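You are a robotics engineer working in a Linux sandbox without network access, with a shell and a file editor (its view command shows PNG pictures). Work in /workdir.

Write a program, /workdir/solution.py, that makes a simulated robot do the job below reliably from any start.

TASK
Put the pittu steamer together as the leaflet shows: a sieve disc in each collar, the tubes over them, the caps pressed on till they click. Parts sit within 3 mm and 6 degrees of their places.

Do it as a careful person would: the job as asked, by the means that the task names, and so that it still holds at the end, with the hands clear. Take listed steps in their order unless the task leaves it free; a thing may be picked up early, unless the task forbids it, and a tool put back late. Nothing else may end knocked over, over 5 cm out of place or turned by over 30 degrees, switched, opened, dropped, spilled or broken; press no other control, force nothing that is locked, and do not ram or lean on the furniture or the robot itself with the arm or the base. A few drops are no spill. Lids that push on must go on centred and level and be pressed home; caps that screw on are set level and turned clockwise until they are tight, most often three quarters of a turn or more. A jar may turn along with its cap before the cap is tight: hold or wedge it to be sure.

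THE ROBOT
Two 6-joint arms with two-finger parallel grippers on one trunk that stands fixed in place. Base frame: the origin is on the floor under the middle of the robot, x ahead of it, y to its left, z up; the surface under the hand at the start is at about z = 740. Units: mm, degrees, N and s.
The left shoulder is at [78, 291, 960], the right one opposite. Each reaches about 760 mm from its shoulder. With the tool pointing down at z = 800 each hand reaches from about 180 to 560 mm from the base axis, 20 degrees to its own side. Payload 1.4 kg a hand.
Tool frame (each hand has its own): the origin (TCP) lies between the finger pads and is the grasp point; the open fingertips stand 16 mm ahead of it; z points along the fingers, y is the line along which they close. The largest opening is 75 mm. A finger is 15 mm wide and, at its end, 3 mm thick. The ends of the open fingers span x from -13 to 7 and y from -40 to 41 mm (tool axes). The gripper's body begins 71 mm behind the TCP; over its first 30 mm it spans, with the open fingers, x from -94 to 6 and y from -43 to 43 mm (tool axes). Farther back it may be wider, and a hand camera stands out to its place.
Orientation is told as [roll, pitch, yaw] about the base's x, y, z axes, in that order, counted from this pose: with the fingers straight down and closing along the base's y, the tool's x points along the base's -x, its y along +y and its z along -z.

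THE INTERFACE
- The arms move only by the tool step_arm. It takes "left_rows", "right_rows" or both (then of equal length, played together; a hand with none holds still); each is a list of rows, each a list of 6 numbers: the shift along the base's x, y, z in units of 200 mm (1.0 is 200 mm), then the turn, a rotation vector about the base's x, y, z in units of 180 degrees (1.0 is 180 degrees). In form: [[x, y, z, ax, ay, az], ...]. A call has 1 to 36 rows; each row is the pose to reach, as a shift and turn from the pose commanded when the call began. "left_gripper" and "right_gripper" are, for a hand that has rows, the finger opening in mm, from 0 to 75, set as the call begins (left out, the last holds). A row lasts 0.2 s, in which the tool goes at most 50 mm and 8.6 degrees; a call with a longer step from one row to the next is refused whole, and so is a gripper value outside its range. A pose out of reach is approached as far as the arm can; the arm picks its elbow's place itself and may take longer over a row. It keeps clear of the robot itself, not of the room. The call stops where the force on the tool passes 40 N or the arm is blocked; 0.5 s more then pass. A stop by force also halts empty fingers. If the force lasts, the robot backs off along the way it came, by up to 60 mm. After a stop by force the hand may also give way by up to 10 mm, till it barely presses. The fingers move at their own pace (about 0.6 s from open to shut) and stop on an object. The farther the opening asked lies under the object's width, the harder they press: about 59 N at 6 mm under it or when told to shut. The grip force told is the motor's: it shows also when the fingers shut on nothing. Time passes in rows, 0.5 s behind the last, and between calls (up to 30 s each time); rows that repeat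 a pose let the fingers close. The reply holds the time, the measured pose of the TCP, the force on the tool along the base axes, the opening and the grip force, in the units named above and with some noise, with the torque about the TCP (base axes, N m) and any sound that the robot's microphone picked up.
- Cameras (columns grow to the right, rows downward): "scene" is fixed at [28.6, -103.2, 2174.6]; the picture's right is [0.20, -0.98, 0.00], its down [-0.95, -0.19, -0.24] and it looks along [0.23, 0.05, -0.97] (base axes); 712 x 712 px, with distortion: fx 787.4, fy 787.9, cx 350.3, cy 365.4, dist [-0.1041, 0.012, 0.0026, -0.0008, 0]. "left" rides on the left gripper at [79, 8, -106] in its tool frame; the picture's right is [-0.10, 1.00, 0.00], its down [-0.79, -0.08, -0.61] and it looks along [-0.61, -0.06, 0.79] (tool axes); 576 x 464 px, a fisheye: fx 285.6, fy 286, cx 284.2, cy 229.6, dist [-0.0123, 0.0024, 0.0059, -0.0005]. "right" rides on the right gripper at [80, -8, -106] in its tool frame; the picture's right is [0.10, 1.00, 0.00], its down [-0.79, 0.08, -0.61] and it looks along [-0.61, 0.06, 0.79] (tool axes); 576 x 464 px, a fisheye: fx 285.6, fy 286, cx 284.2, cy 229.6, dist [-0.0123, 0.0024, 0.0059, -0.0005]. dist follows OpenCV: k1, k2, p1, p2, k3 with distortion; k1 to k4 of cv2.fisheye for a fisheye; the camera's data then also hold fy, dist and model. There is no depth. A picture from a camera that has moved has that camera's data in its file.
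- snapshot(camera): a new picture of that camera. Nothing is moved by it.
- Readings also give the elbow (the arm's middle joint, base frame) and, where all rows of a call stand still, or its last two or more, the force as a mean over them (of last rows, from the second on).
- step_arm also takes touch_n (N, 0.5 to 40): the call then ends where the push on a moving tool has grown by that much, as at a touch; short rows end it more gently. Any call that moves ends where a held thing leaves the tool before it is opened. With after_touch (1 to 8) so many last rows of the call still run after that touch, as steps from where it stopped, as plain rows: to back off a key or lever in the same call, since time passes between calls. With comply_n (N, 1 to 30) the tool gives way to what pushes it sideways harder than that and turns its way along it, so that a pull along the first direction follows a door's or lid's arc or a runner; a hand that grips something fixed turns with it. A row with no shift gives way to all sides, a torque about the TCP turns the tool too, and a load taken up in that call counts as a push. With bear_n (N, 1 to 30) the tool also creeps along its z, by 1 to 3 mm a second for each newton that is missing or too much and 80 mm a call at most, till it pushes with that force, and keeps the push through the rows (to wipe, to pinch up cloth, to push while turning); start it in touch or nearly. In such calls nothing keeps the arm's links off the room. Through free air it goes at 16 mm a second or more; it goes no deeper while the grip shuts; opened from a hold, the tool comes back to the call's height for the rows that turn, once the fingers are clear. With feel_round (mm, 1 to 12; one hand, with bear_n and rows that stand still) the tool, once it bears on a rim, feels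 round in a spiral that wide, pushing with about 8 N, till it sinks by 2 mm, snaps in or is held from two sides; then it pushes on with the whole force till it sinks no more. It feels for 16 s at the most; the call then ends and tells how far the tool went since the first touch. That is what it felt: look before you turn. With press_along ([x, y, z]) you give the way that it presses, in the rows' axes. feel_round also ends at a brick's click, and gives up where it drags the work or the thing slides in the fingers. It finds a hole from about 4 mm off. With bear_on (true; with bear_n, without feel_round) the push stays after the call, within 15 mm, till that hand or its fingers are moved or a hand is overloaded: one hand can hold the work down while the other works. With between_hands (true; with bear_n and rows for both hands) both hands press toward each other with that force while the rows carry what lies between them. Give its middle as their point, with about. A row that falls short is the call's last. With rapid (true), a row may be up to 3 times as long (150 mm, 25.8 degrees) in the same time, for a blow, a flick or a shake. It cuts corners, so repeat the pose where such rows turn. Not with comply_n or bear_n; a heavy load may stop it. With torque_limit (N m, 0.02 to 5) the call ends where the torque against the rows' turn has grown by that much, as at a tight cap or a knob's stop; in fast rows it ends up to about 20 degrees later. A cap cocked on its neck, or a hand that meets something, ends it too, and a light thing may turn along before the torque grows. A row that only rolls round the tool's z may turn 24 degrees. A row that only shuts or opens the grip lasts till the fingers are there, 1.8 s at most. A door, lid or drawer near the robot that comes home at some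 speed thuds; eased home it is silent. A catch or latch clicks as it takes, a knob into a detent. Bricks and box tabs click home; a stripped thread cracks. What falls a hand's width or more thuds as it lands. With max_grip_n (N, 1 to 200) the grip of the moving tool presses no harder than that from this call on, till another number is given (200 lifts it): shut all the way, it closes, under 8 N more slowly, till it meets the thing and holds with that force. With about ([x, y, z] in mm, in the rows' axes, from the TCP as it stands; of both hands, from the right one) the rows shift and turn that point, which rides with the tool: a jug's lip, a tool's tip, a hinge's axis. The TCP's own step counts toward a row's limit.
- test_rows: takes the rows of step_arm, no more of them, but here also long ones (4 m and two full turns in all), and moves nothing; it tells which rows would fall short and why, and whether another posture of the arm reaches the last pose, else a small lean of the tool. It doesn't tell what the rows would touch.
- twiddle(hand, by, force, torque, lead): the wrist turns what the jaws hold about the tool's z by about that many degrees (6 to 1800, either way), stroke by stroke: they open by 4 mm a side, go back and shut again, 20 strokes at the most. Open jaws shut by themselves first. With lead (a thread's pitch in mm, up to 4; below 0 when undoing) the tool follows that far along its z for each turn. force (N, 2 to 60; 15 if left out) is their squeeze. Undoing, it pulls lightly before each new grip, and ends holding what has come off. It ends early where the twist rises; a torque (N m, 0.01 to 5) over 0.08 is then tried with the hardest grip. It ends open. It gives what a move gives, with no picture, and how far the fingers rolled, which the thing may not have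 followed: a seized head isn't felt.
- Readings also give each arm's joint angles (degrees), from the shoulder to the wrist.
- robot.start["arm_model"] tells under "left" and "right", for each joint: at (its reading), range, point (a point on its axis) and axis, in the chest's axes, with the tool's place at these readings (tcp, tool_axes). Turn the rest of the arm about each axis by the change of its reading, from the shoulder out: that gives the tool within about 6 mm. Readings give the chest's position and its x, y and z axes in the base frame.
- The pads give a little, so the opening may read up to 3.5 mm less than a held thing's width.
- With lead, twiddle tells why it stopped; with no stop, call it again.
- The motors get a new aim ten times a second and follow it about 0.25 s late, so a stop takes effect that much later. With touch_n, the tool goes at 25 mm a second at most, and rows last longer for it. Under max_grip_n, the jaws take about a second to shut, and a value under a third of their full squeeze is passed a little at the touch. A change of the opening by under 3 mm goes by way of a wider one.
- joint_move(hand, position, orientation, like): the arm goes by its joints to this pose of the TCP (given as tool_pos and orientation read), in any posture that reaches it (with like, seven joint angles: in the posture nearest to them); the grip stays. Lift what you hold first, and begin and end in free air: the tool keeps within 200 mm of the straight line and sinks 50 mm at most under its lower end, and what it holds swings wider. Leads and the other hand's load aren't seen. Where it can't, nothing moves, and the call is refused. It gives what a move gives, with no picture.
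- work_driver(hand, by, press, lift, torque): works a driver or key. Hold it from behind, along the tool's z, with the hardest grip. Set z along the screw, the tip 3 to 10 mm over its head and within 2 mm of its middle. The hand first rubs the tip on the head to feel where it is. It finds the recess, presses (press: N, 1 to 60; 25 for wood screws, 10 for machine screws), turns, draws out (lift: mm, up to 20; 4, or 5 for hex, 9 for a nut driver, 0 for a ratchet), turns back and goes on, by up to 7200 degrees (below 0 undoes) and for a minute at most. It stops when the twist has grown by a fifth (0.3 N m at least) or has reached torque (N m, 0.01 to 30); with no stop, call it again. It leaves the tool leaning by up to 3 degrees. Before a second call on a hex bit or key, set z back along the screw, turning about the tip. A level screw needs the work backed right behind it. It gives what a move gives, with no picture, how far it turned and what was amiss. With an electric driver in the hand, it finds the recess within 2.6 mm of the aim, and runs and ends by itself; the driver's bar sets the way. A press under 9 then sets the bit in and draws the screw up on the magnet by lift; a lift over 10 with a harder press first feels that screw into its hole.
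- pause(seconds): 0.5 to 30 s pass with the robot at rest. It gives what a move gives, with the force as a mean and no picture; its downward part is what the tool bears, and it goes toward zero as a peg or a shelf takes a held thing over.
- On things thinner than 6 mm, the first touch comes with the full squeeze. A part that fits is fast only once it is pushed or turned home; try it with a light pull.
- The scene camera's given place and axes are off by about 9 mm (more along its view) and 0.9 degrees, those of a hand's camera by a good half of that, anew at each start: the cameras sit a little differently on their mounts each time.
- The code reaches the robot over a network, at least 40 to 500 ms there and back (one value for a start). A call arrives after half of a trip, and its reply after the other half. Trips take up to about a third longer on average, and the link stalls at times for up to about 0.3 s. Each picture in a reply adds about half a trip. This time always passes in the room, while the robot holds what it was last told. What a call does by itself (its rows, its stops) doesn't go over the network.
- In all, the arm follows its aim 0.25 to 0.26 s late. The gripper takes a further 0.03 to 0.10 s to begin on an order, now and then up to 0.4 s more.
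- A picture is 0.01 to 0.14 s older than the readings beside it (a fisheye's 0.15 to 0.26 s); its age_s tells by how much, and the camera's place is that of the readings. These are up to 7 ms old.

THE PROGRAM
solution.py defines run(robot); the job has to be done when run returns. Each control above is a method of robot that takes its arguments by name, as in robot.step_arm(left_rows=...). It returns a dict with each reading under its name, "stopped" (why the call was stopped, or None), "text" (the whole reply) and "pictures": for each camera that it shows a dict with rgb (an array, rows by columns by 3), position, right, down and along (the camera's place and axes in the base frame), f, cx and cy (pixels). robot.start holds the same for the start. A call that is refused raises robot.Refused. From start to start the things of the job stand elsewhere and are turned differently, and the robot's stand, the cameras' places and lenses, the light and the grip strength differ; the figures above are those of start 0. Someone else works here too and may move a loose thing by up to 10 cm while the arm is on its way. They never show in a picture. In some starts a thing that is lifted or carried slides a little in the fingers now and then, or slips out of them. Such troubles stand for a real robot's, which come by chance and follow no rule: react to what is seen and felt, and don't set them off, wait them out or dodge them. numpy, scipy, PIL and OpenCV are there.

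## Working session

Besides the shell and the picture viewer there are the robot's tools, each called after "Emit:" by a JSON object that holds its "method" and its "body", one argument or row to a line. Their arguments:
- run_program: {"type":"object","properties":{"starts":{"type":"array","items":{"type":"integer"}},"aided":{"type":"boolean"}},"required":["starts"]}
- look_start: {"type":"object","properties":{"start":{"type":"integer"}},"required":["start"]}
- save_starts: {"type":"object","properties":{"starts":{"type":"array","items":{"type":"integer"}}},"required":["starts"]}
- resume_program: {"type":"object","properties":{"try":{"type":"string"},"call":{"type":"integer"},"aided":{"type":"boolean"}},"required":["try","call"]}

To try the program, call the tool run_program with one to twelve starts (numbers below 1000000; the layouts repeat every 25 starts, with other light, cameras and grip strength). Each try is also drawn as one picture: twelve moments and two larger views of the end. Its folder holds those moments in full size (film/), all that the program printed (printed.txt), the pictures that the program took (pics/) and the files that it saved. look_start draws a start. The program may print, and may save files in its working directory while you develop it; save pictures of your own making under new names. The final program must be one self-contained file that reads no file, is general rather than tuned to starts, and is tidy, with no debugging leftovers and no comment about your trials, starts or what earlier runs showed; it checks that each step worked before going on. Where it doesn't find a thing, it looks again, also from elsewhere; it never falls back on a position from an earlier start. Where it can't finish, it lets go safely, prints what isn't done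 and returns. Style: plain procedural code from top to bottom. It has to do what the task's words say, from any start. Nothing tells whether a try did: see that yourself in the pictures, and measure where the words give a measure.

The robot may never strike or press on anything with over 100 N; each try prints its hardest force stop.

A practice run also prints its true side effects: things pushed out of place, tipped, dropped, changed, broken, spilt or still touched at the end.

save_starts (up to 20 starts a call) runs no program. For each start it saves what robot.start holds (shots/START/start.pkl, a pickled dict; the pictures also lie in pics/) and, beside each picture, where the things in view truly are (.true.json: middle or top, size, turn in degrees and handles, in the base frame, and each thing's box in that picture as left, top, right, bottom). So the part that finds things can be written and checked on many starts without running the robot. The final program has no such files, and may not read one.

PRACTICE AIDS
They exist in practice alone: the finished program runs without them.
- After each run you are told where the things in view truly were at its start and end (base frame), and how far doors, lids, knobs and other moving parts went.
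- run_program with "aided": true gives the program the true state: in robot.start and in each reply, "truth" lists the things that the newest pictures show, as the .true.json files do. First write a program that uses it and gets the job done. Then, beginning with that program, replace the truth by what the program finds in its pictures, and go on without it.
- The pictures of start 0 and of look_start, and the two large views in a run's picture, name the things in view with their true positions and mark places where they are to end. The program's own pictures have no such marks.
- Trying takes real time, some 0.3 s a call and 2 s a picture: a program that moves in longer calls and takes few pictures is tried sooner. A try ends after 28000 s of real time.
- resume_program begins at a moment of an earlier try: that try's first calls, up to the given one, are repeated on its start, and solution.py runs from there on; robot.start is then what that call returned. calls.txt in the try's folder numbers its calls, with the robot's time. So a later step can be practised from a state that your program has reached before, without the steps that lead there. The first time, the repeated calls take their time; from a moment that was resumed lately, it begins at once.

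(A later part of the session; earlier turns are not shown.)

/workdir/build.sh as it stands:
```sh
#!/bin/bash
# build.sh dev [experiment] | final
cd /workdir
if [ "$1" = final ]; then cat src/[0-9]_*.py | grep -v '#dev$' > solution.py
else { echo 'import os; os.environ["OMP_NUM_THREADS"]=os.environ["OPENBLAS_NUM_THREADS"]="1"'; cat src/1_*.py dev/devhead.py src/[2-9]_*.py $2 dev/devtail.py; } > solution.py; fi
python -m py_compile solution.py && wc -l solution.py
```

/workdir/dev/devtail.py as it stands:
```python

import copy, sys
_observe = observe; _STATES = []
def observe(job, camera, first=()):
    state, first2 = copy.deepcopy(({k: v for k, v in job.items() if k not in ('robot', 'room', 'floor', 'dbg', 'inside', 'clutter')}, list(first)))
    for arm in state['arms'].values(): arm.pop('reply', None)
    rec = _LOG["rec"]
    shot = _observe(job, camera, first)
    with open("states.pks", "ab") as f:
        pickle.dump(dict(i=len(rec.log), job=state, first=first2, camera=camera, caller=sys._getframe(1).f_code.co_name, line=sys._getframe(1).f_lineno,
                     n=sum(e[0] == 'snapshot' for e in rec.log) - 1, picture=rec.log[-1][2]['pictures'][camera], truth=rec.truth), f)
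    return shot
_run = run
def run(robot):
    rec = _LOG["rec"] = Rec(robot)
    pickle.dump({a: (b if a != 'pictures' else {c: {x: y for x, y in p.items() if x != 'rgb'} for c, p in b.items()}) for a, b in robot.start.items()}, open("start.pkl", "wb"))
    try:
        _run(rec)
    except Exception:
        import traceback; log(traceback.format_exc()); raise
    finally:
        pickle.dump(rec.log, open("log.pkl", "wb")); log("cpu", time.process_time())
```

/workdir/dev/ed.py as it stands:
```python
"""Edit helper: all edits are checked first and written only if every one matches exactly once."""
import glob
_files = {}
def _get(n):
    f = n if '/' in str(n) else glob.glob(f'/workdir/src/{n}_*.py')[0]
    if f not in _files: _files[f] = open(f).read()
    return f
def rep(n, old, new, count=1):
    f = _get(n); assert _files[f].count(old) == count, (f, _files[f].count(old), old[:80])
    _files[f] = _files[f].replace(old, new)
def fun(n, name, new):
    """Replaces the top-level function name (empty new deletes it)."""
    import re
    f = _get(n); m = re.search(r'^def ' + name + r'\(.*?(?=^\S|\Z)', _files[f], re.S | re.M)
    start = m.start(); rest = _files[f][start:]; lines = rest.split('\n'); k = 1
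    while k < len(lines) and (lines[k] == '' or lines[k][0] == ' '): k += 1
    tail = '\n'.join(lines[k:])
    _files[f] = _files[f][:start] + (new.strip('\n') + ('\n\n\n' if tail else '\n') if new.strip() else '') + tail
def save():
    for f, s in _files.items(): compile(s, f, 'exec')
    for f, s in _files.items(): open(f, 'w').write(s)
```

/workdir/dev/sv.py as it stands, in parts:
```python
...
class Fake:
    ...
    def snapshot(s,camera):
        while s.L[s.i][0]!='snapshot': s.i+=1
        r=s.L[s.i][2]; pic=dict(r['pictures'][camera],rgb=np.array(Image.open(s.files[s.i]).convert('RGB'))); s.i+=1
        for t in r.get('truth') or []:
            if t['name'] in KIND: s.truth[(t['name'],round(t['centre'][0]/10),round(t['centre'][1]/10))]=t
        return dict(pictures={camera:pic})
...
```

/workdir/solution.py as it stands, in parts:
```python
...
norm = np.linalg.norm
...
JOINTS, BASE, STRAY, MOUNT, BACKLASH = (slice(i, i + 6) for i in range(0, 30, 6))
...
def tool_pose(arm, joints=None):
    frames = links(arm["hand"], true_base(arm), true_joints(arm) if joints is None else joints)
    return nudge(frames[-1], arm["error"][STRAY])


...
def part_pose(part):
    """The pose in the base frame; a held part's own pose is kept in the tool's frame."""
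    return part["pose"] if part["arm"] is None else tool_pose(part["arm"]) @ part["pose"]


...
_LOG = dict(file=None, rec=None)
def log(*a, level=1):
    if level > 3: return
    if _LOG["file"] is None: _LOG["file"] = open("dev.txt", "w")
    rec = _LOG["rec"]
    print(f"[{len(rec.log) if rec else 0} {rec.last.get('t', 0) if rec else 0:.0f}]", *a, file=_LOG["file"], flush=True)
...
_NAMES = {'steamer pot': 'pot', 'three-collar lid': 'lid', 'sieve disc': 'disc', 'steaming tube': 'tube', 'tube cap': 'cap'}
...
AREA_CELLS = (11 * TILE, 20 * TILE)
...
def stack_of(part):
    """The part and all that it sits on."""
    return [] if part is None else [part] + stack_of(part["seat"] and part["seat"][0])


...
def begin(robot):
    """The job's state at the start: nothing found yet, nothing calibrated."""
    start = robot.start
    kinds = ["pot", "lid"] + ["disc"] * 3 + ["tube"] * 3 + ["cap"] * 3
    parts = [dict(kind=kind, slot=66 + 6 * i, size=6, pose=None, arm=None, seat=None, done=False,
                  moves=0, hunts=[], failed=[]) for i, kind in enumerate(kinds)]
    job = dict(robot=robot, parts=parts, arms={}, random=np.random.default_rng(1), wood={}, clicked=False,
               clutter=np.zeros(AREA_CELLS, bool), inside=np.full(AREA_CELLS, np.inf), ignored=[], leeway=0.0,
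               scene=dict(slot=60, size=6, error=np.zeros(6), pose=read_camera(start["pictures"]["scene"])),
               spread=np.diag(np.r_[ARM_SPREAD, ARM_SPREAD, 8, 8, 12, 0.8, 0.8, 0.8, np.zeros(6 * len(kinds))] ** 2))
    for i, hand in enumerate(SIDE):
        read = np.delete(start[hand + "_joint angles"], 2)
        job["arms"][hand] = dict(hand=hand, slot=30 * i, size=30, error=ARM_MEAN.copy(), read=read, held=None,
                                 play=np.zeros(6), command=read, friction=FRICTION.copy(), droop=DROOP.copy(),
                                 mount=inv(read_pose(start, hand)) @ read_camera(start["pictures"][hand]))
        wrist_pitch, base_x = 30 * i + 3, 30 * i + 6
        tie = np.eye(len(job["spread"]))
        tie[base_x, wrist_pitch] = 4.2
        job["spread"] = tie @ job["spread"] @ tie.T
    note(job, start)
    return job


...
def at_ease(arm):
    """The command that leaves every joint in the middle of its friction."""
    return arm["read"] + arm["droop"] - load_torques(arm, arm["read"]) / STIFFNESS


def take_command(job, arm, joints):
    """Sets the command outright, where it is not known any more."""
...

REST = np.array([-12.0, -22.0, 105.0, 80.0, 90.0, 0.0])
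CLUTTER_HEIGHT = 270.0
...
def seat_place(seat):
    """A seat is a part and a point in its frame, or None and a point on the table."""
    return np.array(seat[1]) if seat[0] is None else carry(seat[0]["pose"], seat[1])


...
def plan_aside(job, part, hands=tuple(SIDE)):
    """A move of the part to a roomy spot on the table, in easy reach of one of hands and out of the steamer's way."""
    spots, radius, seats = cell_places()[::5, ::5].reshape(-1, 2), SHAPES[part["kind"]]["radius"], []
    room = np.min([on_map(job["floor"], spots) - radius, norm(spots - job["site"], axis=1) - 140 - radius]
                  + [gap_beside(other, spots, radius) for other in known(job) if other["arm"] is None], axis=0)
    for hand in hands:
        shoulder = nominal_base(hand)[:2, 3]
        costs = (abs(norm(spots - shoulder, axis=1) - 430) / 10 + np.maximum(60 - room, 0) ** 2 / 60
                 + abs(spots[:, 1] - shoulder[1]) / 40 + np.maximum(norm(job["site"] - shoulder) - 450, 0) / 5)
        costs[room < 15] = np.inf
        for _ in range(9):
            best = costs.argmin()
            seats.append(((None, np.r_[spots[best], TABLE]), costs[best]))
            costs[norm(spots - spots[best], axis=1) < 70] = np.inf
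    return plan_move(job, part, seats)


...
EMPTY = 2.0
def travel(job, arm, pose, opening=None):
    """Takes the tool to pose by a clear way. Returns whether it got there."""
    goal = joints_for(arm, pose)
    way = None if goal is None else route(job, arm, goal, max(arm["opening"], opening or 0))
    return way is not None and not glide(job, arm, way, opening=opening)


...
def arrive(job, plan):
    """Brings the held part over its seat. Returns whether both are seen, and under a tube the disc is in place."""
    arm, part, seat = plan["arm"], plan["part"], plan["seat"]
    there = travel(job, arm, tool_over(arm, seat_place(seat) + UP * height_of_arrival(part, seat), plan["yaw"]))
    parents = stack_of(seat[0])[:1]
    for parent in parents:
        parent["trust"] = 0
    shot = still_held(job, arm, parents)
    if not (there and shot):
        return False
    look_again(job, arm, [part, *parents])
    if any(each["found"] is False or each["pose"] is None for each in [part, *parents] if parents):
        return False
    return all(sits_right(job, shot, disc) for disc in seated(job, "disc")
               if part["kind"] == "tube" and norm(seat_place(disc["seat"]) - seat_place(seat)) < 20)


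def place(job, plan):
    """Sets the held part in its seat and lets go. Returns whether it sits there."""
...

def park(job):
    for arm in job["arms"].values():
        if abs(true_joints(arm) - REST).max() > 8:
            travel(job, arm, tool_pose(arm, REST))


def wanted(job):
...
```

```bash
cd /workdir/dev && python - <<'E'
from ed import *
rep(5,'REST = np.array([-12.0, -22.0, 105.0, 80.0, 90.0, 0.0])','REST = np.array([-12.0, -22.0, 105.0, 76.0, 90.0, 0.0])')
fun(8,'park','''
def park(job):
    for arm in job["arms"].values():
        if abs(arm["read"] - REST).max() > 10:
            travel(job, arm, tool_pose(arm, REST + arm["error"][JOINTS]))
''')
rep(5,'''        costs[room < 15] = np.inf
''','''        costs += sum(60.0 * (norm(spots - place[:2], axis=1) < 90) for place in job["barred"])
        costs[room < 15] = np.inf
''')
rep(3,'''clutter=np.zeros(AREA_CELLS, bool), inside=np.full(AREA_CELLS, np.inf), ignored=[], leeway=0.0,
''','''clutter=np.zeros(AREA_CELLS, bool), inside=np.full(AREA_CELLS, np.inf), leeway=0.0,
               ignored=[], barred=[],
''')
rep(7,'''    parents = stack_of(seat[0])[:1]
''','''    if not there and arm["opening"] > EMPTY:
        job["barred"].append(seat_place(seat))
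    parents = stack_of(seat[0])[:1]
''')
save()
E
cat > x7.py <<'E'

# experiment: the fingers open by themselves now and then while something is carried
_glide, _send, _SLIP = glide, send, dict(armed=False, rng=None, n=0)
def glide(job, arm, waypoints, speed=40.0, opening=None, free=True):
    _SLIP["armed"] = free and arm["held"] is not None and arm["opening"] > EMPTY and speed > 12
    try: return _glide(job, arm, waypoints, speed, opening, free)
    finally: _SLIP["armed"] = False
def send(job, arm, commands, opening=None):
    if _SLIP["rng"] is None: _SLIP["rng"] = np.random.default_rng(int(abs(job["robot"].start["left_tool_pos"][0]) * 10))
    rng, armed = _SLIP["rng"], _SLIP["armed"]; _SLIP["armed"] = False
    if armed and len(commands) > 9 and _SLIP["n"] < 3 and rng.random() < (0.14 if len(commands) > 14 else 0.05):
        _SLIP["n"] += 1
        cut = rng.integers(4, len(commands) - 3)
        _send(job, arm, commands[:cut], opening)
        part = arm["held"]; where = part_pose(part)[:3, 3]
        _send(job, arm, [arm["command"]] * 2, min(arm["opening"] + 22, 75))
        _send(job, arm, [arm["command"]] * 4, 0)
        take_command(job, arm, at_ease(arm))
        job["robot"].snapshot(camera="scene")
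        log("DROPPED", part["kind"], "from", where.round(), "opening", arm["opening"], [(t["centre"], t["tilt"]) for t in _LOG["rec"].truth or [] if _NAMES.get(t["name"]) == part["kind"]])
        return "slipped"
    return _send(job, arm, commands, opening)
E
cd .. && ./build.sh dev dev/x7.py && cp solution.py versions/v022.py
```

```text
2081 solution.py
```

Emit:
{"method": "run_program", "body": {
  "starts": [500,501,502,503,504,505,506,507,508,509,510,511],
  "aided": true
}}

```text
start 500: the program ran to its end; ended at 813 s after 338 calls; force stops 0; side effects: none; picture: runs/022_start500/film.png
truly, at the start (base frame, mm): steamer pot middle [484.0, 94.0, 781.0], turned 72.0 degrees; three-collar lid middle [617.0, 360.0, 753.0], turned 13.0 degrees; sieve disc middle [317.0, -1.0, 751.0], turned -108.0 degrees; steaming tube middle [506.0, -122.0, 802.0], turned 75.0 degrees; sieve disc middle [370.0, 428.0, 751.0], turned 12.0 degrees; steaming tube middle [536.0, -407.0, 802.0], turned -111.0 degrees; sieve disc middle [278.0, 225.0, 751.0], turned 114.0 degrees; steaming tube middle [396.0, -238.0, 802.0], turned 79.0 degrees; tube cap middle [287.0, -294.0, 755.0], turned 127.0 degrees; tube cap middle [367.0, -120.0, 755.0], turned -166.0 degrees; tube cap middle [403.0, -366.0, 755.0], turned -146.0 degrees; stove wick middle [310.0, -624.0, 774.0], turned -90.0 degrees; stove wick middle [350.0, -624.0, 774.0], turned -90.0 degrees; wide pierced sleeve middle [445.0, -545.0, 778.0], turned -90.0 degrees; stove wick middle [310.0, -660.0, 774.0], turned -90.0 degrees; stove wick middle [350.0, -660.0, 774.0], turned -90.0 degrees
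truly, at the end (base frame, mm): steamer pot middle [448.0, 9.0, 781.0], turned 60.0 degrees; three-collar lid middle [448.0, 9.0, 827.0], turned -36.0 degrees; steaming tube middle [397.0, 15.0, 887.0], turned -8.0 degrees; steaming tube middle [469.0, -39.0, 887.0], turned -25.0 degrees; steaming tube middle [479.0, 51.0, 887.0], turned 108.0 degrees; tube cap middle [397.0, 15.0, 953.0], turned 155.0 degrees; tube cap middle [479.0, 51.0, 953.0], turned 177.0 degrees; tube cap middle [469.0, -39.0, 953.0], turned -107.0 degrees; wide pierced sleeve middle [445.0, -545.0, 778.0], turned -90.0 degrees; stove wick middle [310.0, -624.0, 774.0], turned -90.0 degrees; stove wick middle [350.0, -624.0, 774.0], turned -90.0 degrees; stove wick middle [310.0, -660.0, 774.0], turned -90.0 degrees; stove wick middle [350.0, -660.0, 774.0], turned -90.0 degrees; wick block middle [330.0, -660.0, 753.0], turned -90.0 degrees
The steamer is put together.

start 501: the program ran to its end; ended at 746 s after 308 calls; force stops 0; side effects: none; picture: runs/022_start501/film.png
truly, at the start (base frame, mm): steamer pot middle [533.0, -38.0, 781.0], turned -91.0 degrees; three-collar lid middle [562.0, 203.0, 753.0], turned -74.0 degrees; sieve disc middle [331.0, 266.0, 751.0], turned 176.0 degrees; steaming tube middle [469.0, -432.0, 802.0], turned -169.0 degrees; sieve disc middle [357.0, 77.0, 751.0], turned -169.0 degrees; steaming tube middle [664.0, -230.0, 802.0], turned -155.0 degrees; sieve disc middle [407.0, 248.0, 751.0], turned -101.0 degrees; steaming tube middle [368.0, -194.0, 802.0], turned 105.0 degrees; tube cap middle [523.0, -188.0, 755.0], turned -102.0 degrees; tube cap middle [558.0, -324.0, 755.0], turned 79.0 degrees; tube cap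 middle [376.0, -421.0, 755.0], turned -96.0 degrees; stove wick middle [360.0, -674.0, 774.0], turned -90.0 degrees; stove wick middle [400.0, -674.0, 774.0], turned -90.0 degrees; wide pierced sleeve middle [495.0, -595.0, 778.0], turned -90.0 degrees; stove wick middle [360.0, -710.0, 774.0], turned -90.0 degrees; stove wick middle [400.0, -710.0, 774.0], turned -90.0 degrees
truly, at the end (base frame, mm): steamer pot middle [399.0, -58.0, 781.0], turned -83.0 degrees; three-collar lid middle [399.0, -58.0, 827.0], turned -107.0 degrees; steaming tube middle [450.0, -73.0, 887.0], turned -121.0 degrees; steaming tube middle [387.0, -8.0, 887.0], turned 176.0 degrees; sieve disc middle [362.0, -93.0, 846.0], turned -145.0 degrees; steaming tube middle [362.0, -93.0, 887.0], turned 80.0 degrees; tube cap middle [450.0, -73.0, 953.0], turned -86.0 degrees; tube cap middle [362.0, -93.0, 953.0], turned 116.0 degrees; tube cap middle [387.0, -8.0, 953.0], turned -33.0 degrees; wide pierced sleeve middle [495.0, -595.0, 778.0], turned -90.0 degrees; stove wick middle [360.0, -674.0, 774.0], turned -90.0 degrees
The steamer is put together.

start 502: the program ran to its end; ended at 959 s after 307 calls; force stops 0; side effects: none; picture: runs/022_start502/film.png
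truly, at the start (base frame, mm): steamer pot middle [543.0, 6.0, 781.0], turned -80.0 degrees; three-collar lid middle [521.0, 387.0, 753.0], turned -6.0 degrees; sieve disc middle [376.0, 355.0, 751.0], turned 170.0 degrees; steaming tube middle [570.0, -198.0, 802.0], turned -41.0 degrees; sieve disc middle [358.0, 463.0, 751.0], turned -177.0 degrees; steaming tube middle [527.0, -304.0, 802.0], turned 63.0 degrees; sieve disc middle [600.0, 164.0, 751.0], turned 99.0 degrees; steaming tube middle [739.0, -294.0, 802.0], turned -38.0 degrees; tube cap middle [322.0, 92.0, 755.0], turned 38.0 degrees; tube cap middle [446.0, -155.0, 755.0], turned -7.0 degrees; tube cap middle [316.0, -205.0, 755.0], turned 153.0 degrees
truly, at the end (base frame, mm): steamer pot middle [450.0, 26.0, 781.0], turned -80.0 degrees; three-collar lid middle [451.0, 26.0, 827.0], turned -35.0 degrees; sieve disc middle [473.0, -21.0, 846.0], turned 122.0 degrees; steaming tube middle [1033.0, -144.0, 773.0], turned 5.0 degrees; sieve disc middle [481.0, 69.0, 846.0], turned 126.0 degrees; steaming tube middle [482.0, 69.0, 887.0], turned 105.0 degrees; sieve disc middle [400.0, 31.0, 846.0], turned 74.0 degrees; steaming tube middle [473.0, -21.0, 887.0], turned 16.0 degrees; tube cap middle [322.0, 92.0, 755.0], turned 38.0 degrees; tube cap middle [445.0, -155.0, 755.0], turned -7.0 degrees; tube cap middle [316.0, -205.0, 755.0], turned 153.0 degrees; stove wick middle [360.0, -574.0, 774.0], turned -90.0 degrees; wide pierced sleeve middle [495.0, -495.0, 778.0], turned -90.0 degrees; stove wick middle [400.0, -574.0, 774.0], turned -90.0 degrees; stove wick middle [360.0, -610.0, 774.0], turned -90.0 degrees; stove wick middle [400.0, -610.0, 774.0], turned -90.0 degrees
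Not in place: tube, cap, cap, cap

start 503: the program ran to its end; ended at 773 s after 330 calls; force stops 0; side effects: none; picture: runs/022_start503/film.png
truly, at the start (base frame, mm): steamer pot middle [504.0, -51.0, 781.0], turned 84.0 degrees; three-collar lid middle [481.0, 331.0, 753.0], turned 95.0 degrees; sieve disc middle [295.0, 159.0, 751.0], turned -50.0 degrees; steaming tube middle [520.0, -250.0, 802.0], turned -14.0 degrees; sieve disc middle [283.0, -9.0, 751.0], turned -178.0 degrees; steaming tube middle [421.0, -310.0, 802.0], turned 1.0 degrees; sieve disc middle [495.0, 169.0, 751.0], turned 121.0 degrees; steaming tube middle [534.0, -366.0, 802.0], turned -111.0 degrees; tube cap middle [335.0, -103.0, 755.0], turned 163.0 degrees; tube cap middle [427.0, -220.0, 755.0], turned -111.0 degrees; tube cap middle [298.0, -298.0, 755.0], turned 26.0 degrees; wide pierced sleeve middle [445.0, -545.0, 778.0], turned -90.0 degrees; leaflet middle [734.0, 13.0, 873.0], turned -93.0 degrees
truly, at the end (base frame, mm): steamer pot middle [415.0, 10.0, 781.0], turned 97.0 degrees; three-collar lid middle [416.0, 9.0, 827.0], turned 80.0 degrees; sieve disc middle [433.0, -40.0, 846.0], turned -78.0 degrees; steaming tube middle [433.0, -40.0, 887.0], turned 55.0 degrees; sieve disc middle [365.0, 18.0, 846.0], turned -146.0 degrees; steaming tube middle [365.0, 19.0, 887.0], turned 49.0 degrees; sieve disc middle [449.0, 50.0, 846.0], turned 105.0 degrees; steaming tube middle [449.0, 49.0, 887.0], turned -61.0 degrees; tube cap middle [449.0, 49.0, 953.0], turned 149.0 degrees; tube cap middle [433.0, -40.0, 953.0], turned -88.0 degrees; tube cap middle [365.0, 19.0, 953.0], turned 7.0 degrees; wide pierced sleeve middle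 [445.0, -545.0, 778.0], turned -90.0 degrees; stove wick middle [310.0, -624.0, 774.0], turned -90.0 degrees; stove wick middle [350.0, -624.0, 774.0], turned -90.0 degrees; stove wick middle [310.0, -660.0, 774.0], turned -90.0 degrees; stove wick middle [350.0, -660.0, 774.0], turned -90.0 degrees
The steamer is put together.

start 504: the program ran to its end; ended at 959 s after 353 calls; force stops 0; side effects: none; picture: runs/022_start504/film.png
truly, at the start (base frame, mm): steamer pot middle [541.0, -10.0, 781.0], turned -95.0 degrees; three-collar lid middle [538.0, 237.0, 753.0], turned 12.0 degrees; sieve disc middle [314.0, 67.0, 751.0], turned 78.0 degrees; steaming tube middle [603.0, -184.0, 802.0], turned -89.0 degrees; sieve disc middle [353.0, 196.0, 751.0], turned -83.0 degrees; steaming tube middle [619.0, -304.0, 802.0], turned 40.0 degrees; sieve disc middle [364.0, 288.0, 751.0], turned 22.0 degrees; steaming tube middle [503.0, -282.0, 802.0], turned -22.0 degrees; tube cap middle [516.0, -193.0, 755.0], turned 81.0 degrees; tube cap middle [385.0, -84.0, 755.0], turned -3.0 degrees; tube cap middle [386.0, -181.0, 755.0], turned 28.0 degrees; stove wick middle [360.0, -624.0, 774.0], turned -90.0 degrees; stove wick middle [400.0, -624.0, 774.0], turned -90.0 degrees; stove wick middle [360.0, -660.0, 774.0], turned -90.0 degrees; wide pierced sleeve middle [495.0, -545.0, 778.0], turned -90.0 degrees; stove wick middle [400.0, -660.0, 774.0], turned -90.0 degrees
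truly, at the end (base frame, mm): steamer pot middle [398.0, -35.0, 781.0], turned -109.0 degrees; three-collar lid middle [397.0, -35.0, 827.0], turned -45.0 degrees; sieve disc middle [347.0, -22.0, 846.0], turned 73.0 degrees; steaming tube middle [411.0, -86.0, 887.0], turned -32.0 degrees; sieve disc middle [434.0, 1.0, 846.0], turned -102.0 degrees; steaming tube middle [347.0, -21.0, 887.0], turned 87.0 degrees; sieve disc middle [411.0, -86.0, 846.0], turned -23.0 degrees; steaming tube middle [434.0, 1.0, 887.0], turned 14.0 degrees; tube cap middle [434.0, 1.0, 953.0], turned 106.0 degrees; tube cap middle [411.0, -86.0, 953.0], turned -5.0 degrees; tube cap middle [347.0, -21.0, 953.0], turned 53.0 degrees; stove wick middle [360.0, -624.0, 774.0], turned -90.0 degrees; wide pierced sleeve middle [495.0, -545.0, 778.0], turned -90.0 degrees; stove wick middle [400.0, -624.0, 774.0], turned -90.0 degrees; stove wick middle [360.0, -660.0, 774.0], turned -90.0 degrees; stove wick middle [400.0, -660.0, 774.0], turned -90.0 degrees
The steamer is put together.

start 505: the program ran to its end; ended at 910 s after 346 calls; force stops 0; side effects: none; picture: runs/022_start505/film.png
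truly, at the start (base frame, mm): steamer pot middle [495.0, -76.0, 781.0], turned 101.0 degrees; three-collar lid middle [472.0, 253.0, 753.0], turned -165.0 degrees; sieve disc middle [310.0, -67.0, 751.0], turned 88.0 degrees; steaming tube middle [615.0, -376.0, 802.0], turned -164.0 degrees; sieve disc middle [308.0, 184.0, 751.0], turned -33.0 degrees; steaming tube middle [485.0, -347.0, 802.0], turned 74.0 degrees; sieve disc middle [424.0, 85.0, 751.0], turned -118.0 degrees; steaming tube middle [547.0, -244.0, 802.0], turned -92.0 degrees; tube cap middle [308.0, 61.0, 755.0], turned -45.0 degrees; tube cap middle [340.0, -267.0, 755.0], turned 3.0 degrees; tube cap middle [404.0, -483.0, 755.0], turned -83.0 degrees; wide pierced sleeve middle [445.0, -595.0, 778.0], turned -90.0 degrees
truly, at the end (base frame, mm): steamer pot middle [436.0, -48.0, 781.0], turned 109.0 degrees; three-collar lid middle [436.0, -48.0, 827.0], turned 138.0 degrees; sieve disc middle [402.0, -87.0, 846.0], turned 94.0 degrees; steaming tube middle [402.0, -86.0, 887.0], turned -104.0 degrees; sieve disc middle [487.0, -59.0, 846.0], turned -66.0 degrees; steaming tube middle [486.0, -60.0, 887.0], turned 109.0 degrees; sieve disc middle [420.0, 2.0, 846.0], turned -146.0 degrees; steaming tube middle [420.0, 1.0, 887.0], turned -63.0 degrees; tube cap middle [402.0, -86.0, 953.0], turned -68.0 degrees; tube cap middle [420.0, 1.0, 953.0], turned 29.0 degrees; tube cap middle [486.0, -60.0, 953.0], turned -26.0 degrees; wide pierced sleeve middle [445.0, -595.0, 778.0], turned -90.0 degrees; stove wick middle [310.0, -674.0, 774.0], turned -90.0 degrees; stove wick middle [350.0, -674.0, 774.0], turned -90.0 degrees
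The steamer is put together.

start 506: the program ran to its end; ended at 925 s after 316 calls; force stops 0; side effects: none; picture: runs/022_start506/film.png
truly, at the start (base frame, mm): steamer pot middle [540.0, -28.0, 781.0], turned -94.0 degrees; three-collar lid middle [595.0, 292.0, 753.0], turned -85.0 degrees; sieve disc middle [369.0, 58.0, 751.0], turned -36.0 degrees; steaming tube middle [649.0, -213.0, 802.0], turned 166.0 degrees; sieve disc middle [431.0, 156.0, 751.0], turned 104.0 degrees; steaming tube middle [608.0, -400.0, 802.0], turned -1.0 degrees; sieve disc middle [442.0, 382.0, 751.0], turned 29.0 degrees; steaming tube middle [507.0, -198.0, 802.0], turned 165.0 degrees; tube cap middle [385.0, -357.0, 755.0], turned -156.0 degrees; tube cap middle [399.0, -252.0, 755.0], turned -128.0 degrees; tube cap middle [521.0, -376.0, 755.0], turned -106.0 degrees; stove wick middle [410.0, -624.0, 774.0], turned -90.0 degrees; stove wick middle [410.0, -660.0, 774.0], turned -90.0 degrees; stove wick middle [450.0, -624.0, 774.0], turned -90.0 degrees; stove wick middle [450.0, -660.0, 774.0], turned -90.0 degrees; stove wick middle [410.0, -696.0, 774.0], turned -90.0 degrees
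truly, at the end (base frame, mm): steamer pot middle [429.0, -65.0, 781.0], turned -109.0 degrees; three-collar lid middle [429.0, -65.0, 827.0], turned -123.0 degrees; sieve disc middle [474.0, -93.0, 846.0], turned -15.0 degrees; steaming tube middle [649.0, -213.0, 802.0], turned 166.0 degrees; sieve disc middle [383.0, -89.0, 846.0], turned 75.0 degrees; steaming tube middle [608.0, -400.0, 802.0], turned -1.0 degrees; sieve disc middle [491.0, 54.0, 751.0], turned -10.0 degrees; steaming tube middle [507.0, -198.0, 802.0], turned 165.0 degrees; tube cap middle [385.0, -357.0, 755.0], turned -156.0 degrees; tube cap middle [399.0, -252.0, 755.0], turned -128.0 degrees; tube cap middle [521.0, -376.0, 755.0], turned -106.0 degrees; stove wick middle [410.0, -624.0, 774.0], turned -90.0 degrees; stove wick middle [450.0, -624.0, 774.0], turned -90.0 degrees
Not in place: disc, tube, tube, tube, cap, cap, cap

start 507: the program ran to its end; ended at 930 s after 332 calls; force stops 0; side effects: none; picture: runs/022_start507/film.png
truly, at the start (base frame, mm): steamer pot middle [618.0, -44.0, 781.0], turned -106.0 degrees; three-collar lid middle [654.0, 267.0, 753.0], turned 11.0 degrees; sieve disc middle [492.0, 148.0, 751.0], turned 108.0 degrees; steaming tube middle [681.0, -266.0, 802.0], turned 116.0 degrees; sieve disc middle [406.0, 86.0, 751.0], turned 19.0 degrees; steaming tube middle [791.0, -380.0, 802.0], turned -35.0 degrees; sieve disc middle [437.0, 231.0, 751.0], turned 20.0 degrees; steaming tube middle [454.0, -322.0, 802.0], turned 33.0 degrees; tube cap middle [413.0, -121.0, 755.0], turned 29.0 degrees; tube cap middle [582.0, -225.0, 755.0], turned 94.0 degrees; tube cap middle [559.0, -440.0, 755.0], turned 59.0 degrees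; stove wick middle [460.0, -674.0, 774.0], turned -90.0 degrees; stove wick middle [460.0, -710.0, 774.0], turned -90.0 degrees; stove wick middle [500.0, -674.0, 774.0], turned -90.0 degrees; wick block middle [480.0, -710.0, 753.0], turned -90.0 degrees; stove wick middle [500.0, -710.0, 774.0], turned -90.0 degrees
truly, at the end (base frame, mm): steamer pot middle [494.0, -32.0, 781.0], turned -137.0 degrees; three-collar lid middle [494.0, -32.0, 827.0], turned -38.0 degrees; steaming tube middle [513.0, -80.0, 887.0], turned 158.0 degrees; steaming tube middle [443.0, -25.0, 887.0], turned -34.0 degrees; steaming tube middle [526.0, 9.0, 887.0], turned 70.0 degrees; tube cap middle [443.0, -25.0, 953.0], turned 38.0 degrees; tube cap middle [513.0, -80.0, 953.0], turned 111.0 degrees; tube cap middle [526.0, 9.0, 953.0], turned 109.0 degrees
The steamer is put together.

start 508: the program ran to its end; ended at 925 s after 364 calls; force stops 0; side effects: none; picture: runs/022_start508/film.png
truly, at the start (base frame, mm): steamer pot middle [512.0, -10.0, 781.0], turned -102.0 degrees; three-collar lid middle [515.0, 257.0, 753.0], turned -77.0 degrees; sieve disc middle [306.0, 196.0, 751.0], turned -118.0 degrees; steaming tube middle [565.0, -180.0, 802.0], turned -103.0 degrees; sieve disc middle [326.0, 366.0, 751.0], turned 11.0 degrees; steaming tube middle [590.0, -294.0, 802.0], turned -105.0 degrees; sieve disc middle [314.0, 118.0, 751.0], turned 162.0 degrees; steaming tube middle [528.0, -409.0, 802.0], turned 156.0 degrees; tube cap middle [310.0, -242.0, 755.0], turned -9.0 degrees; tube cap middle [342.0, -155.0, 755.0], turned -98.0 degrees; tube cap middle [401.0, -276.0, 755.0], turned -110.0 degrees; stove wick middle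 [310.0, -624.0, 774.0], turned -90.0 degrees; stove wick middle [350.0, -624.0, 774.0], turned -90.0 degrees; wide pierced sleeve middle [445.0, -545.0, 778.0], turned -90.0 degrees; stove wick middle [310.0, -660.0, 774.0], turned -90.0 degrees; stove wick middle [350.0, -660.0, 774.0], turned -90.0 degrees
truly, at the end (base frame, mm): steamer pot middle [452.0, -19.0, 781.0], turned -95.0 degrees; three-collar lid middle [452.0, -20.0, 827.0], turned -98.0 degrees; steaming tube middle [420.0, -60.0, 887.0], turned -60.0 degrees; steaming tube middle [433.0, 29.0, 887.0], turned -64.0 degrees; steaming tube middle [503.0, -27.0, 887.0], turned -160.0 degrees; tube cap middle [433.0, 29.0, 953.0], turned 20.0 degrees; tube cap middle [420.0, -60.0, 953.0], turned -119.0 degrees; tube cap middle [503.0, -27.0, 953.0], turned -83.0 degrees; wide pierced sleeve middle [445.0, -545.0, 778.0], turned -90.0 degrees; stove wick middle [310.0, -624.0, 774.0], turned -90.0 degrees; stove wick middle [350.0, -624.0, 774.0], turned -90.0 degrees; stove wick middle [310.0, -660.0, 774.0], turned -90.0 degrees; stove wick middle [350.0, -660.0, 774.0], turned -90.0 degrees; wick block middle [330.0, -660.0, 753.0], turned -90.0 degrees
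The steamer is put together.

start 509: the program ran to its end; ended at 870 s after 349 calls; force stops 0; side effects: none; picture: runs/022_start509/film.png
truly, at the start (base frame, mm): steamer pot middle [609.0, -67.0, 781.0], turned -82.0 degrees; three-collar lid middle [608.0, 234.0, 753.0], turned -94.0 degrees; sieve disc middle [388.0, 47.0, 751.0], turned 132.0 degrees; steaming tube middle [565.0, -241.0, 802.0], turned 125.0 degrees; sieve disc middle [442.0, 261.0, 751.0], turned -3.0 degrees; steaming tube middle [744.0, -340.0, 802.0], turned -50.0 degrees; sieve disc middle [403.0, 379.0, 751.0], turned 26.0 degrees; steaming tube middle [672.0, -449.0, 802.0], turned 65.0 degrees; tube cap middle [390.0, -70.0, 755.0], turned -105.0 degrees; tube cap middle [457.0, -283.0, 755.0], turned -62.0 degrees; tube cap middle [486.0, -459.0, 755.0], turned 80.0 degrees; stove wick middle [410.0, -674.0, 774.0], turned -90.0 degrees; stove wick middle [450.0, -674.0, 774.0], turned -90.0 degrees; stove wick middle [410.0, -710.0, 774.0], turned -90.0 degrees; wide pierced sleeve middle [545.0, -595.0, 778.0], turned -90.0 degrees; stove wick middle [450.0, -710.0, 774.0], turned -90.0 degrees
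truly, at the end (base frame, mm): steamer pot middle [444.0, -76.0, 781.0], turned -93.0 degrees; three-collar lid middle [444.0, -77.0, 827.0], turned -105.0 degrees; sieve disc middle [494.0, -91.0, 846.0], turned 128.0 degrees; steaming tube middle [494.0, -91.0, 887.0], turned 144.0 degrees; sieve disc middle [430.0, -27.0, 846.0], turned -39.0 degrees; steaming tube middle [407.0, -115.0, 887.0], turned 2.0 degrees; sieve disc middle [408.0, -115.0, 846.0], turned -37.0 degrees; steaming tube middle [430.0, -27.0, 887.0], turned 72.0 degrees; tube cap middle [430.0, -27.0, 953.0], turned -104.0 degrees; tube cap middle [494.0, -91.0, 953.0], turned -38.0 degrees; tube cap middle [407.0, -115.0, 953.0], turned 128.0 degrees
The steamer is put together.

start 510: the program ran to its end; ended at 924 s after 360 calls; force stops 0; side effects: none; picture: runs/022_start510/film.png
truly, at the start (base frame, mm): steamer pot middle [558.0, 19.0, 781.0], turned -86.0 degrees; three-collar lid middle [529.0, 258.0, 753.0], turned -174.0 degrees; sieve disc middle [376.0, 100.0, 751.0], turned -55.0 degrees; steaming tube middle [605.0, -351.0, 802.0], turned -128.0 degrees; sieve disc middle [370.0, 188.0, 751.0], turned 83.0 degrees; steaming tube middle [610.0, -132.0, 802.0], turned 100.0 degrees; sieve disc middle [381.0, 5.0, 751.0], turned -5.0 degrees; steaming tube middle [440.0, -274.0, 802.0], turned 113.0 degrees; tube cap middle [373.0, -102.0, 755.0], turned -110.0 degrees; tube cap middle [482.0, -173.0, 755.0], turned -99.0 degrees; tube cap middle [359.0, -418.0, 755.0], turned 8.0 degrees; stove wick middle [360.0, -624.0, 774.0], turned -90.0 degrees; stove wick middle [400.0, -624.0, 774.0], turned -90.0 degrees; stove wick middle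 [360.0, -660.0, 774.0], turned -90.0 degrees; stove wick middle [400.0, -660.0, 774.0], turned -90.0 degrees; wide pierced sleeve middle [495.0, -545.0, 778.0], turned -90.0 degrees
truly, at the end (base frame, mm): steamer pot middle [464.0, 4.0, 781.0], turned -105.0 degrees; three-collar lid middle [464.0, 3.0, 827.0], turned 143.0 degrees; steaming tube middle [433.0, -38.0, 887.0], turned -68.0 degrees; steaming tube middle [515.0, -3.0, 887.0], turned 115.0 degrees; steaming tube middle [442.0, 51.0, 887.0], turned 151.0 degrees; tube cap middle [515.0, -3.0, 953.0], turned -109.0 degrees; tube cap middle [442.0, 51.0, 953.0], turned -73.0 degrees; tube cap middle [433.0, -38.0, 953.0], turned 64.0 degrees; stove wick middle [360.0, -624.0, 774.0], turned -90.0 degrees; wide pierced sleeve middle [495.0, -545.0, 778.0], turned -90.0 degrees; stove wick middle [400.0, -624.0, 774.0], turned -90.0 degrees; stove wick middle [360.0, -660.0, 774.0], turned -90.0 degrees; stove wick middle [400.0, -660.0, 774.0], turned -90.0 degrees
The steamer is put together.

start 511: the program ran to its end; ended at 1198 s after 383 calls; force stops 0; side effects: none; picture: runs/022_start511/film.png
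truly, at the start (base frame, mm): steamer pot middle [552.0, 18.0, 781.0], turned 92.0 degrees; three-collar lid middle [565.0, 246.0, 753.0], turned 94.0 degrees; sieve disc middle [360.0, 187.0, 751.0], turned 103.0 degrees; steaming tube middle [370.0, 93.0, 802.0], turned -108.0 degrees; sieve disc middle [384.0, 322.0, 751.0], turned -65.0 degrees; steaming tube middle [497.0, -210.0, 802.0], turned -35.0 degrees; sieve disc middle [428.0, 392.0, 751.0], turned 154.0 degrees; steaming tube middle [373.0, 2.0, 802.0], turned 104.0 degrees; tube cap middle [669.0, -133.0, 755.0], turned -97.0 degrees; tube cap middle [707.0, -235.0, 755.0], turned 167.0 degrees; tube cap middle [384.0, -370.0, 755.0], turned -22.0 degrees; stove wick middle [360.0, -574.0, 774.0], turned -90.0 degrees; stove wick middle [400.0, -574.0, 774.0], turned -90.0 degrees; stove wick middle [360.0, -610.0, 774.0], turned -90.0 degrees; stove wick middle [400.0, -610.0, 774.0], turned -90.0 degrees; wide pierced sleeve middle [495.0, -495.0, 778.0], turned -90.0 degrees
truly, at the end (base frame, mm): steamer pot middle [400.0, -47.0, 781.0], turned 74.0 degrees; three-collar lid middle [400.0, -46.0, 827.0], turned 95.0 degrees; sieve disc middle [372.0, 98.0, 751.0], turned 87.0 degrees; steaming tube middle [376.0, 99.0, 802.0], turned -111.0 degrees; sieve disc middle [430.0, -90.0, 846.0], turned -115.0 degrees; steaming tube middle [497.0, -210.0, 802.0], turned -35.0 degrees; sieve disc middle [422.0, 0.0, 846.0], turned 100.0 degrees; steaming tube middle [491.0, -329.0, 802.0], turned 16.0 degrees; tube cap middle [669.0, -133.0, 755.0], turned -97.0 degrees; tube cap middle [707.0, -235.0, 755.0], turned 167.0 degrees; tube cap middle [384.0, -370.0, 755.0], turned -22.0 degrees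; stove wick middle [360.0, -574.0, 774.0], turned -90.0 degrees; stove wick middle [400.0, -574.0, 774.0], turned -90.0 degrees; wide pierced sleeve middle [495.0, -495.0, 778.0], turned -90.0 degrees; stove wick middle [360.0, -610.0, 774.0], turned -90.0 degrees; stove wick middle [400.0, -610.0, 774.0], turned -90.0 degrees
Not in place: disc, tube, tube, tube, cap, cap, cap
```

```bash
cd /workdir; ls; wc -l src/*; cat build.sh; cat tools/sum.sh; ls runs | tail -30
```

```text
__pycache__
build.sh
dev
pics
runs
shots
solution.py
src
src_v1
src_v2
src_v3
src_v4
start0
tools
versions
view
  356 src/1_geometry.py
  491 src/2_vision.py
   91 src/3_job.py
  120 src/4_motion.py
  341 src/5_planner.py
  252 src/6_survey.py
  234 src/7_handling.py
   88 src/8_main.py
 1973 total
#!/bin/bash
# build.sh dev [experiment] | final
cd /workdir
if [ "$1" = final ]; then cat src/[0-9]_*.py | grep -v '#dev$' > solution.py
else { echo 'import os; os.environ["OMP_NUM_THREADS"]=os.environ["OPENBLAS_NUM_THREADS"]="1"'; cat src/1_*.py dev/devhead.py src/[2-9]_*.py $2 dev/devtail.py; } > solution.py; fi
python -m py_compile solution.py && wc -l solution.py
#!/bin/bash
# sum.sh NNN : short digest of a batch
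for d in /workdir/runs/$1_*; do echo "== $(basename $d) taps $(grep -c tapped $d/dev.txt) plans $(grep -c PLAN $d/dev.txt) $(tail -1 $d/dev.txt | cut -c1-24) $(grep -oE '[a-z]+\* q[0-9.]+ s[0-9]+' $d/dev.txt | awk '{s=substr($3,2)+0; if (s>60) printf "%s%s ", $1,$3}')"; grep -E "FAILED|LOST|GIVENUP|follow|STOPPED|refused|none|Error|\* MISSED|hunted" $d/dev.txt | grep -vE '^\[(8|18) ' | cut -c1-130 | head -${2:-12}; done
020_start314
020_start315
020_start316
020_start318
020_start320
020_start324
021_start101
021_start103
021_start19
021_start2
021_start22
021_start316
021_start414
021_start418
021_start423
021_start441
021_start446
021_start9
022_start500
022_start501
022_start502
022_start503
022_start504
022_start505
022_start506
022_start507
022_start508
022_start509
022_start510
022_start511
```

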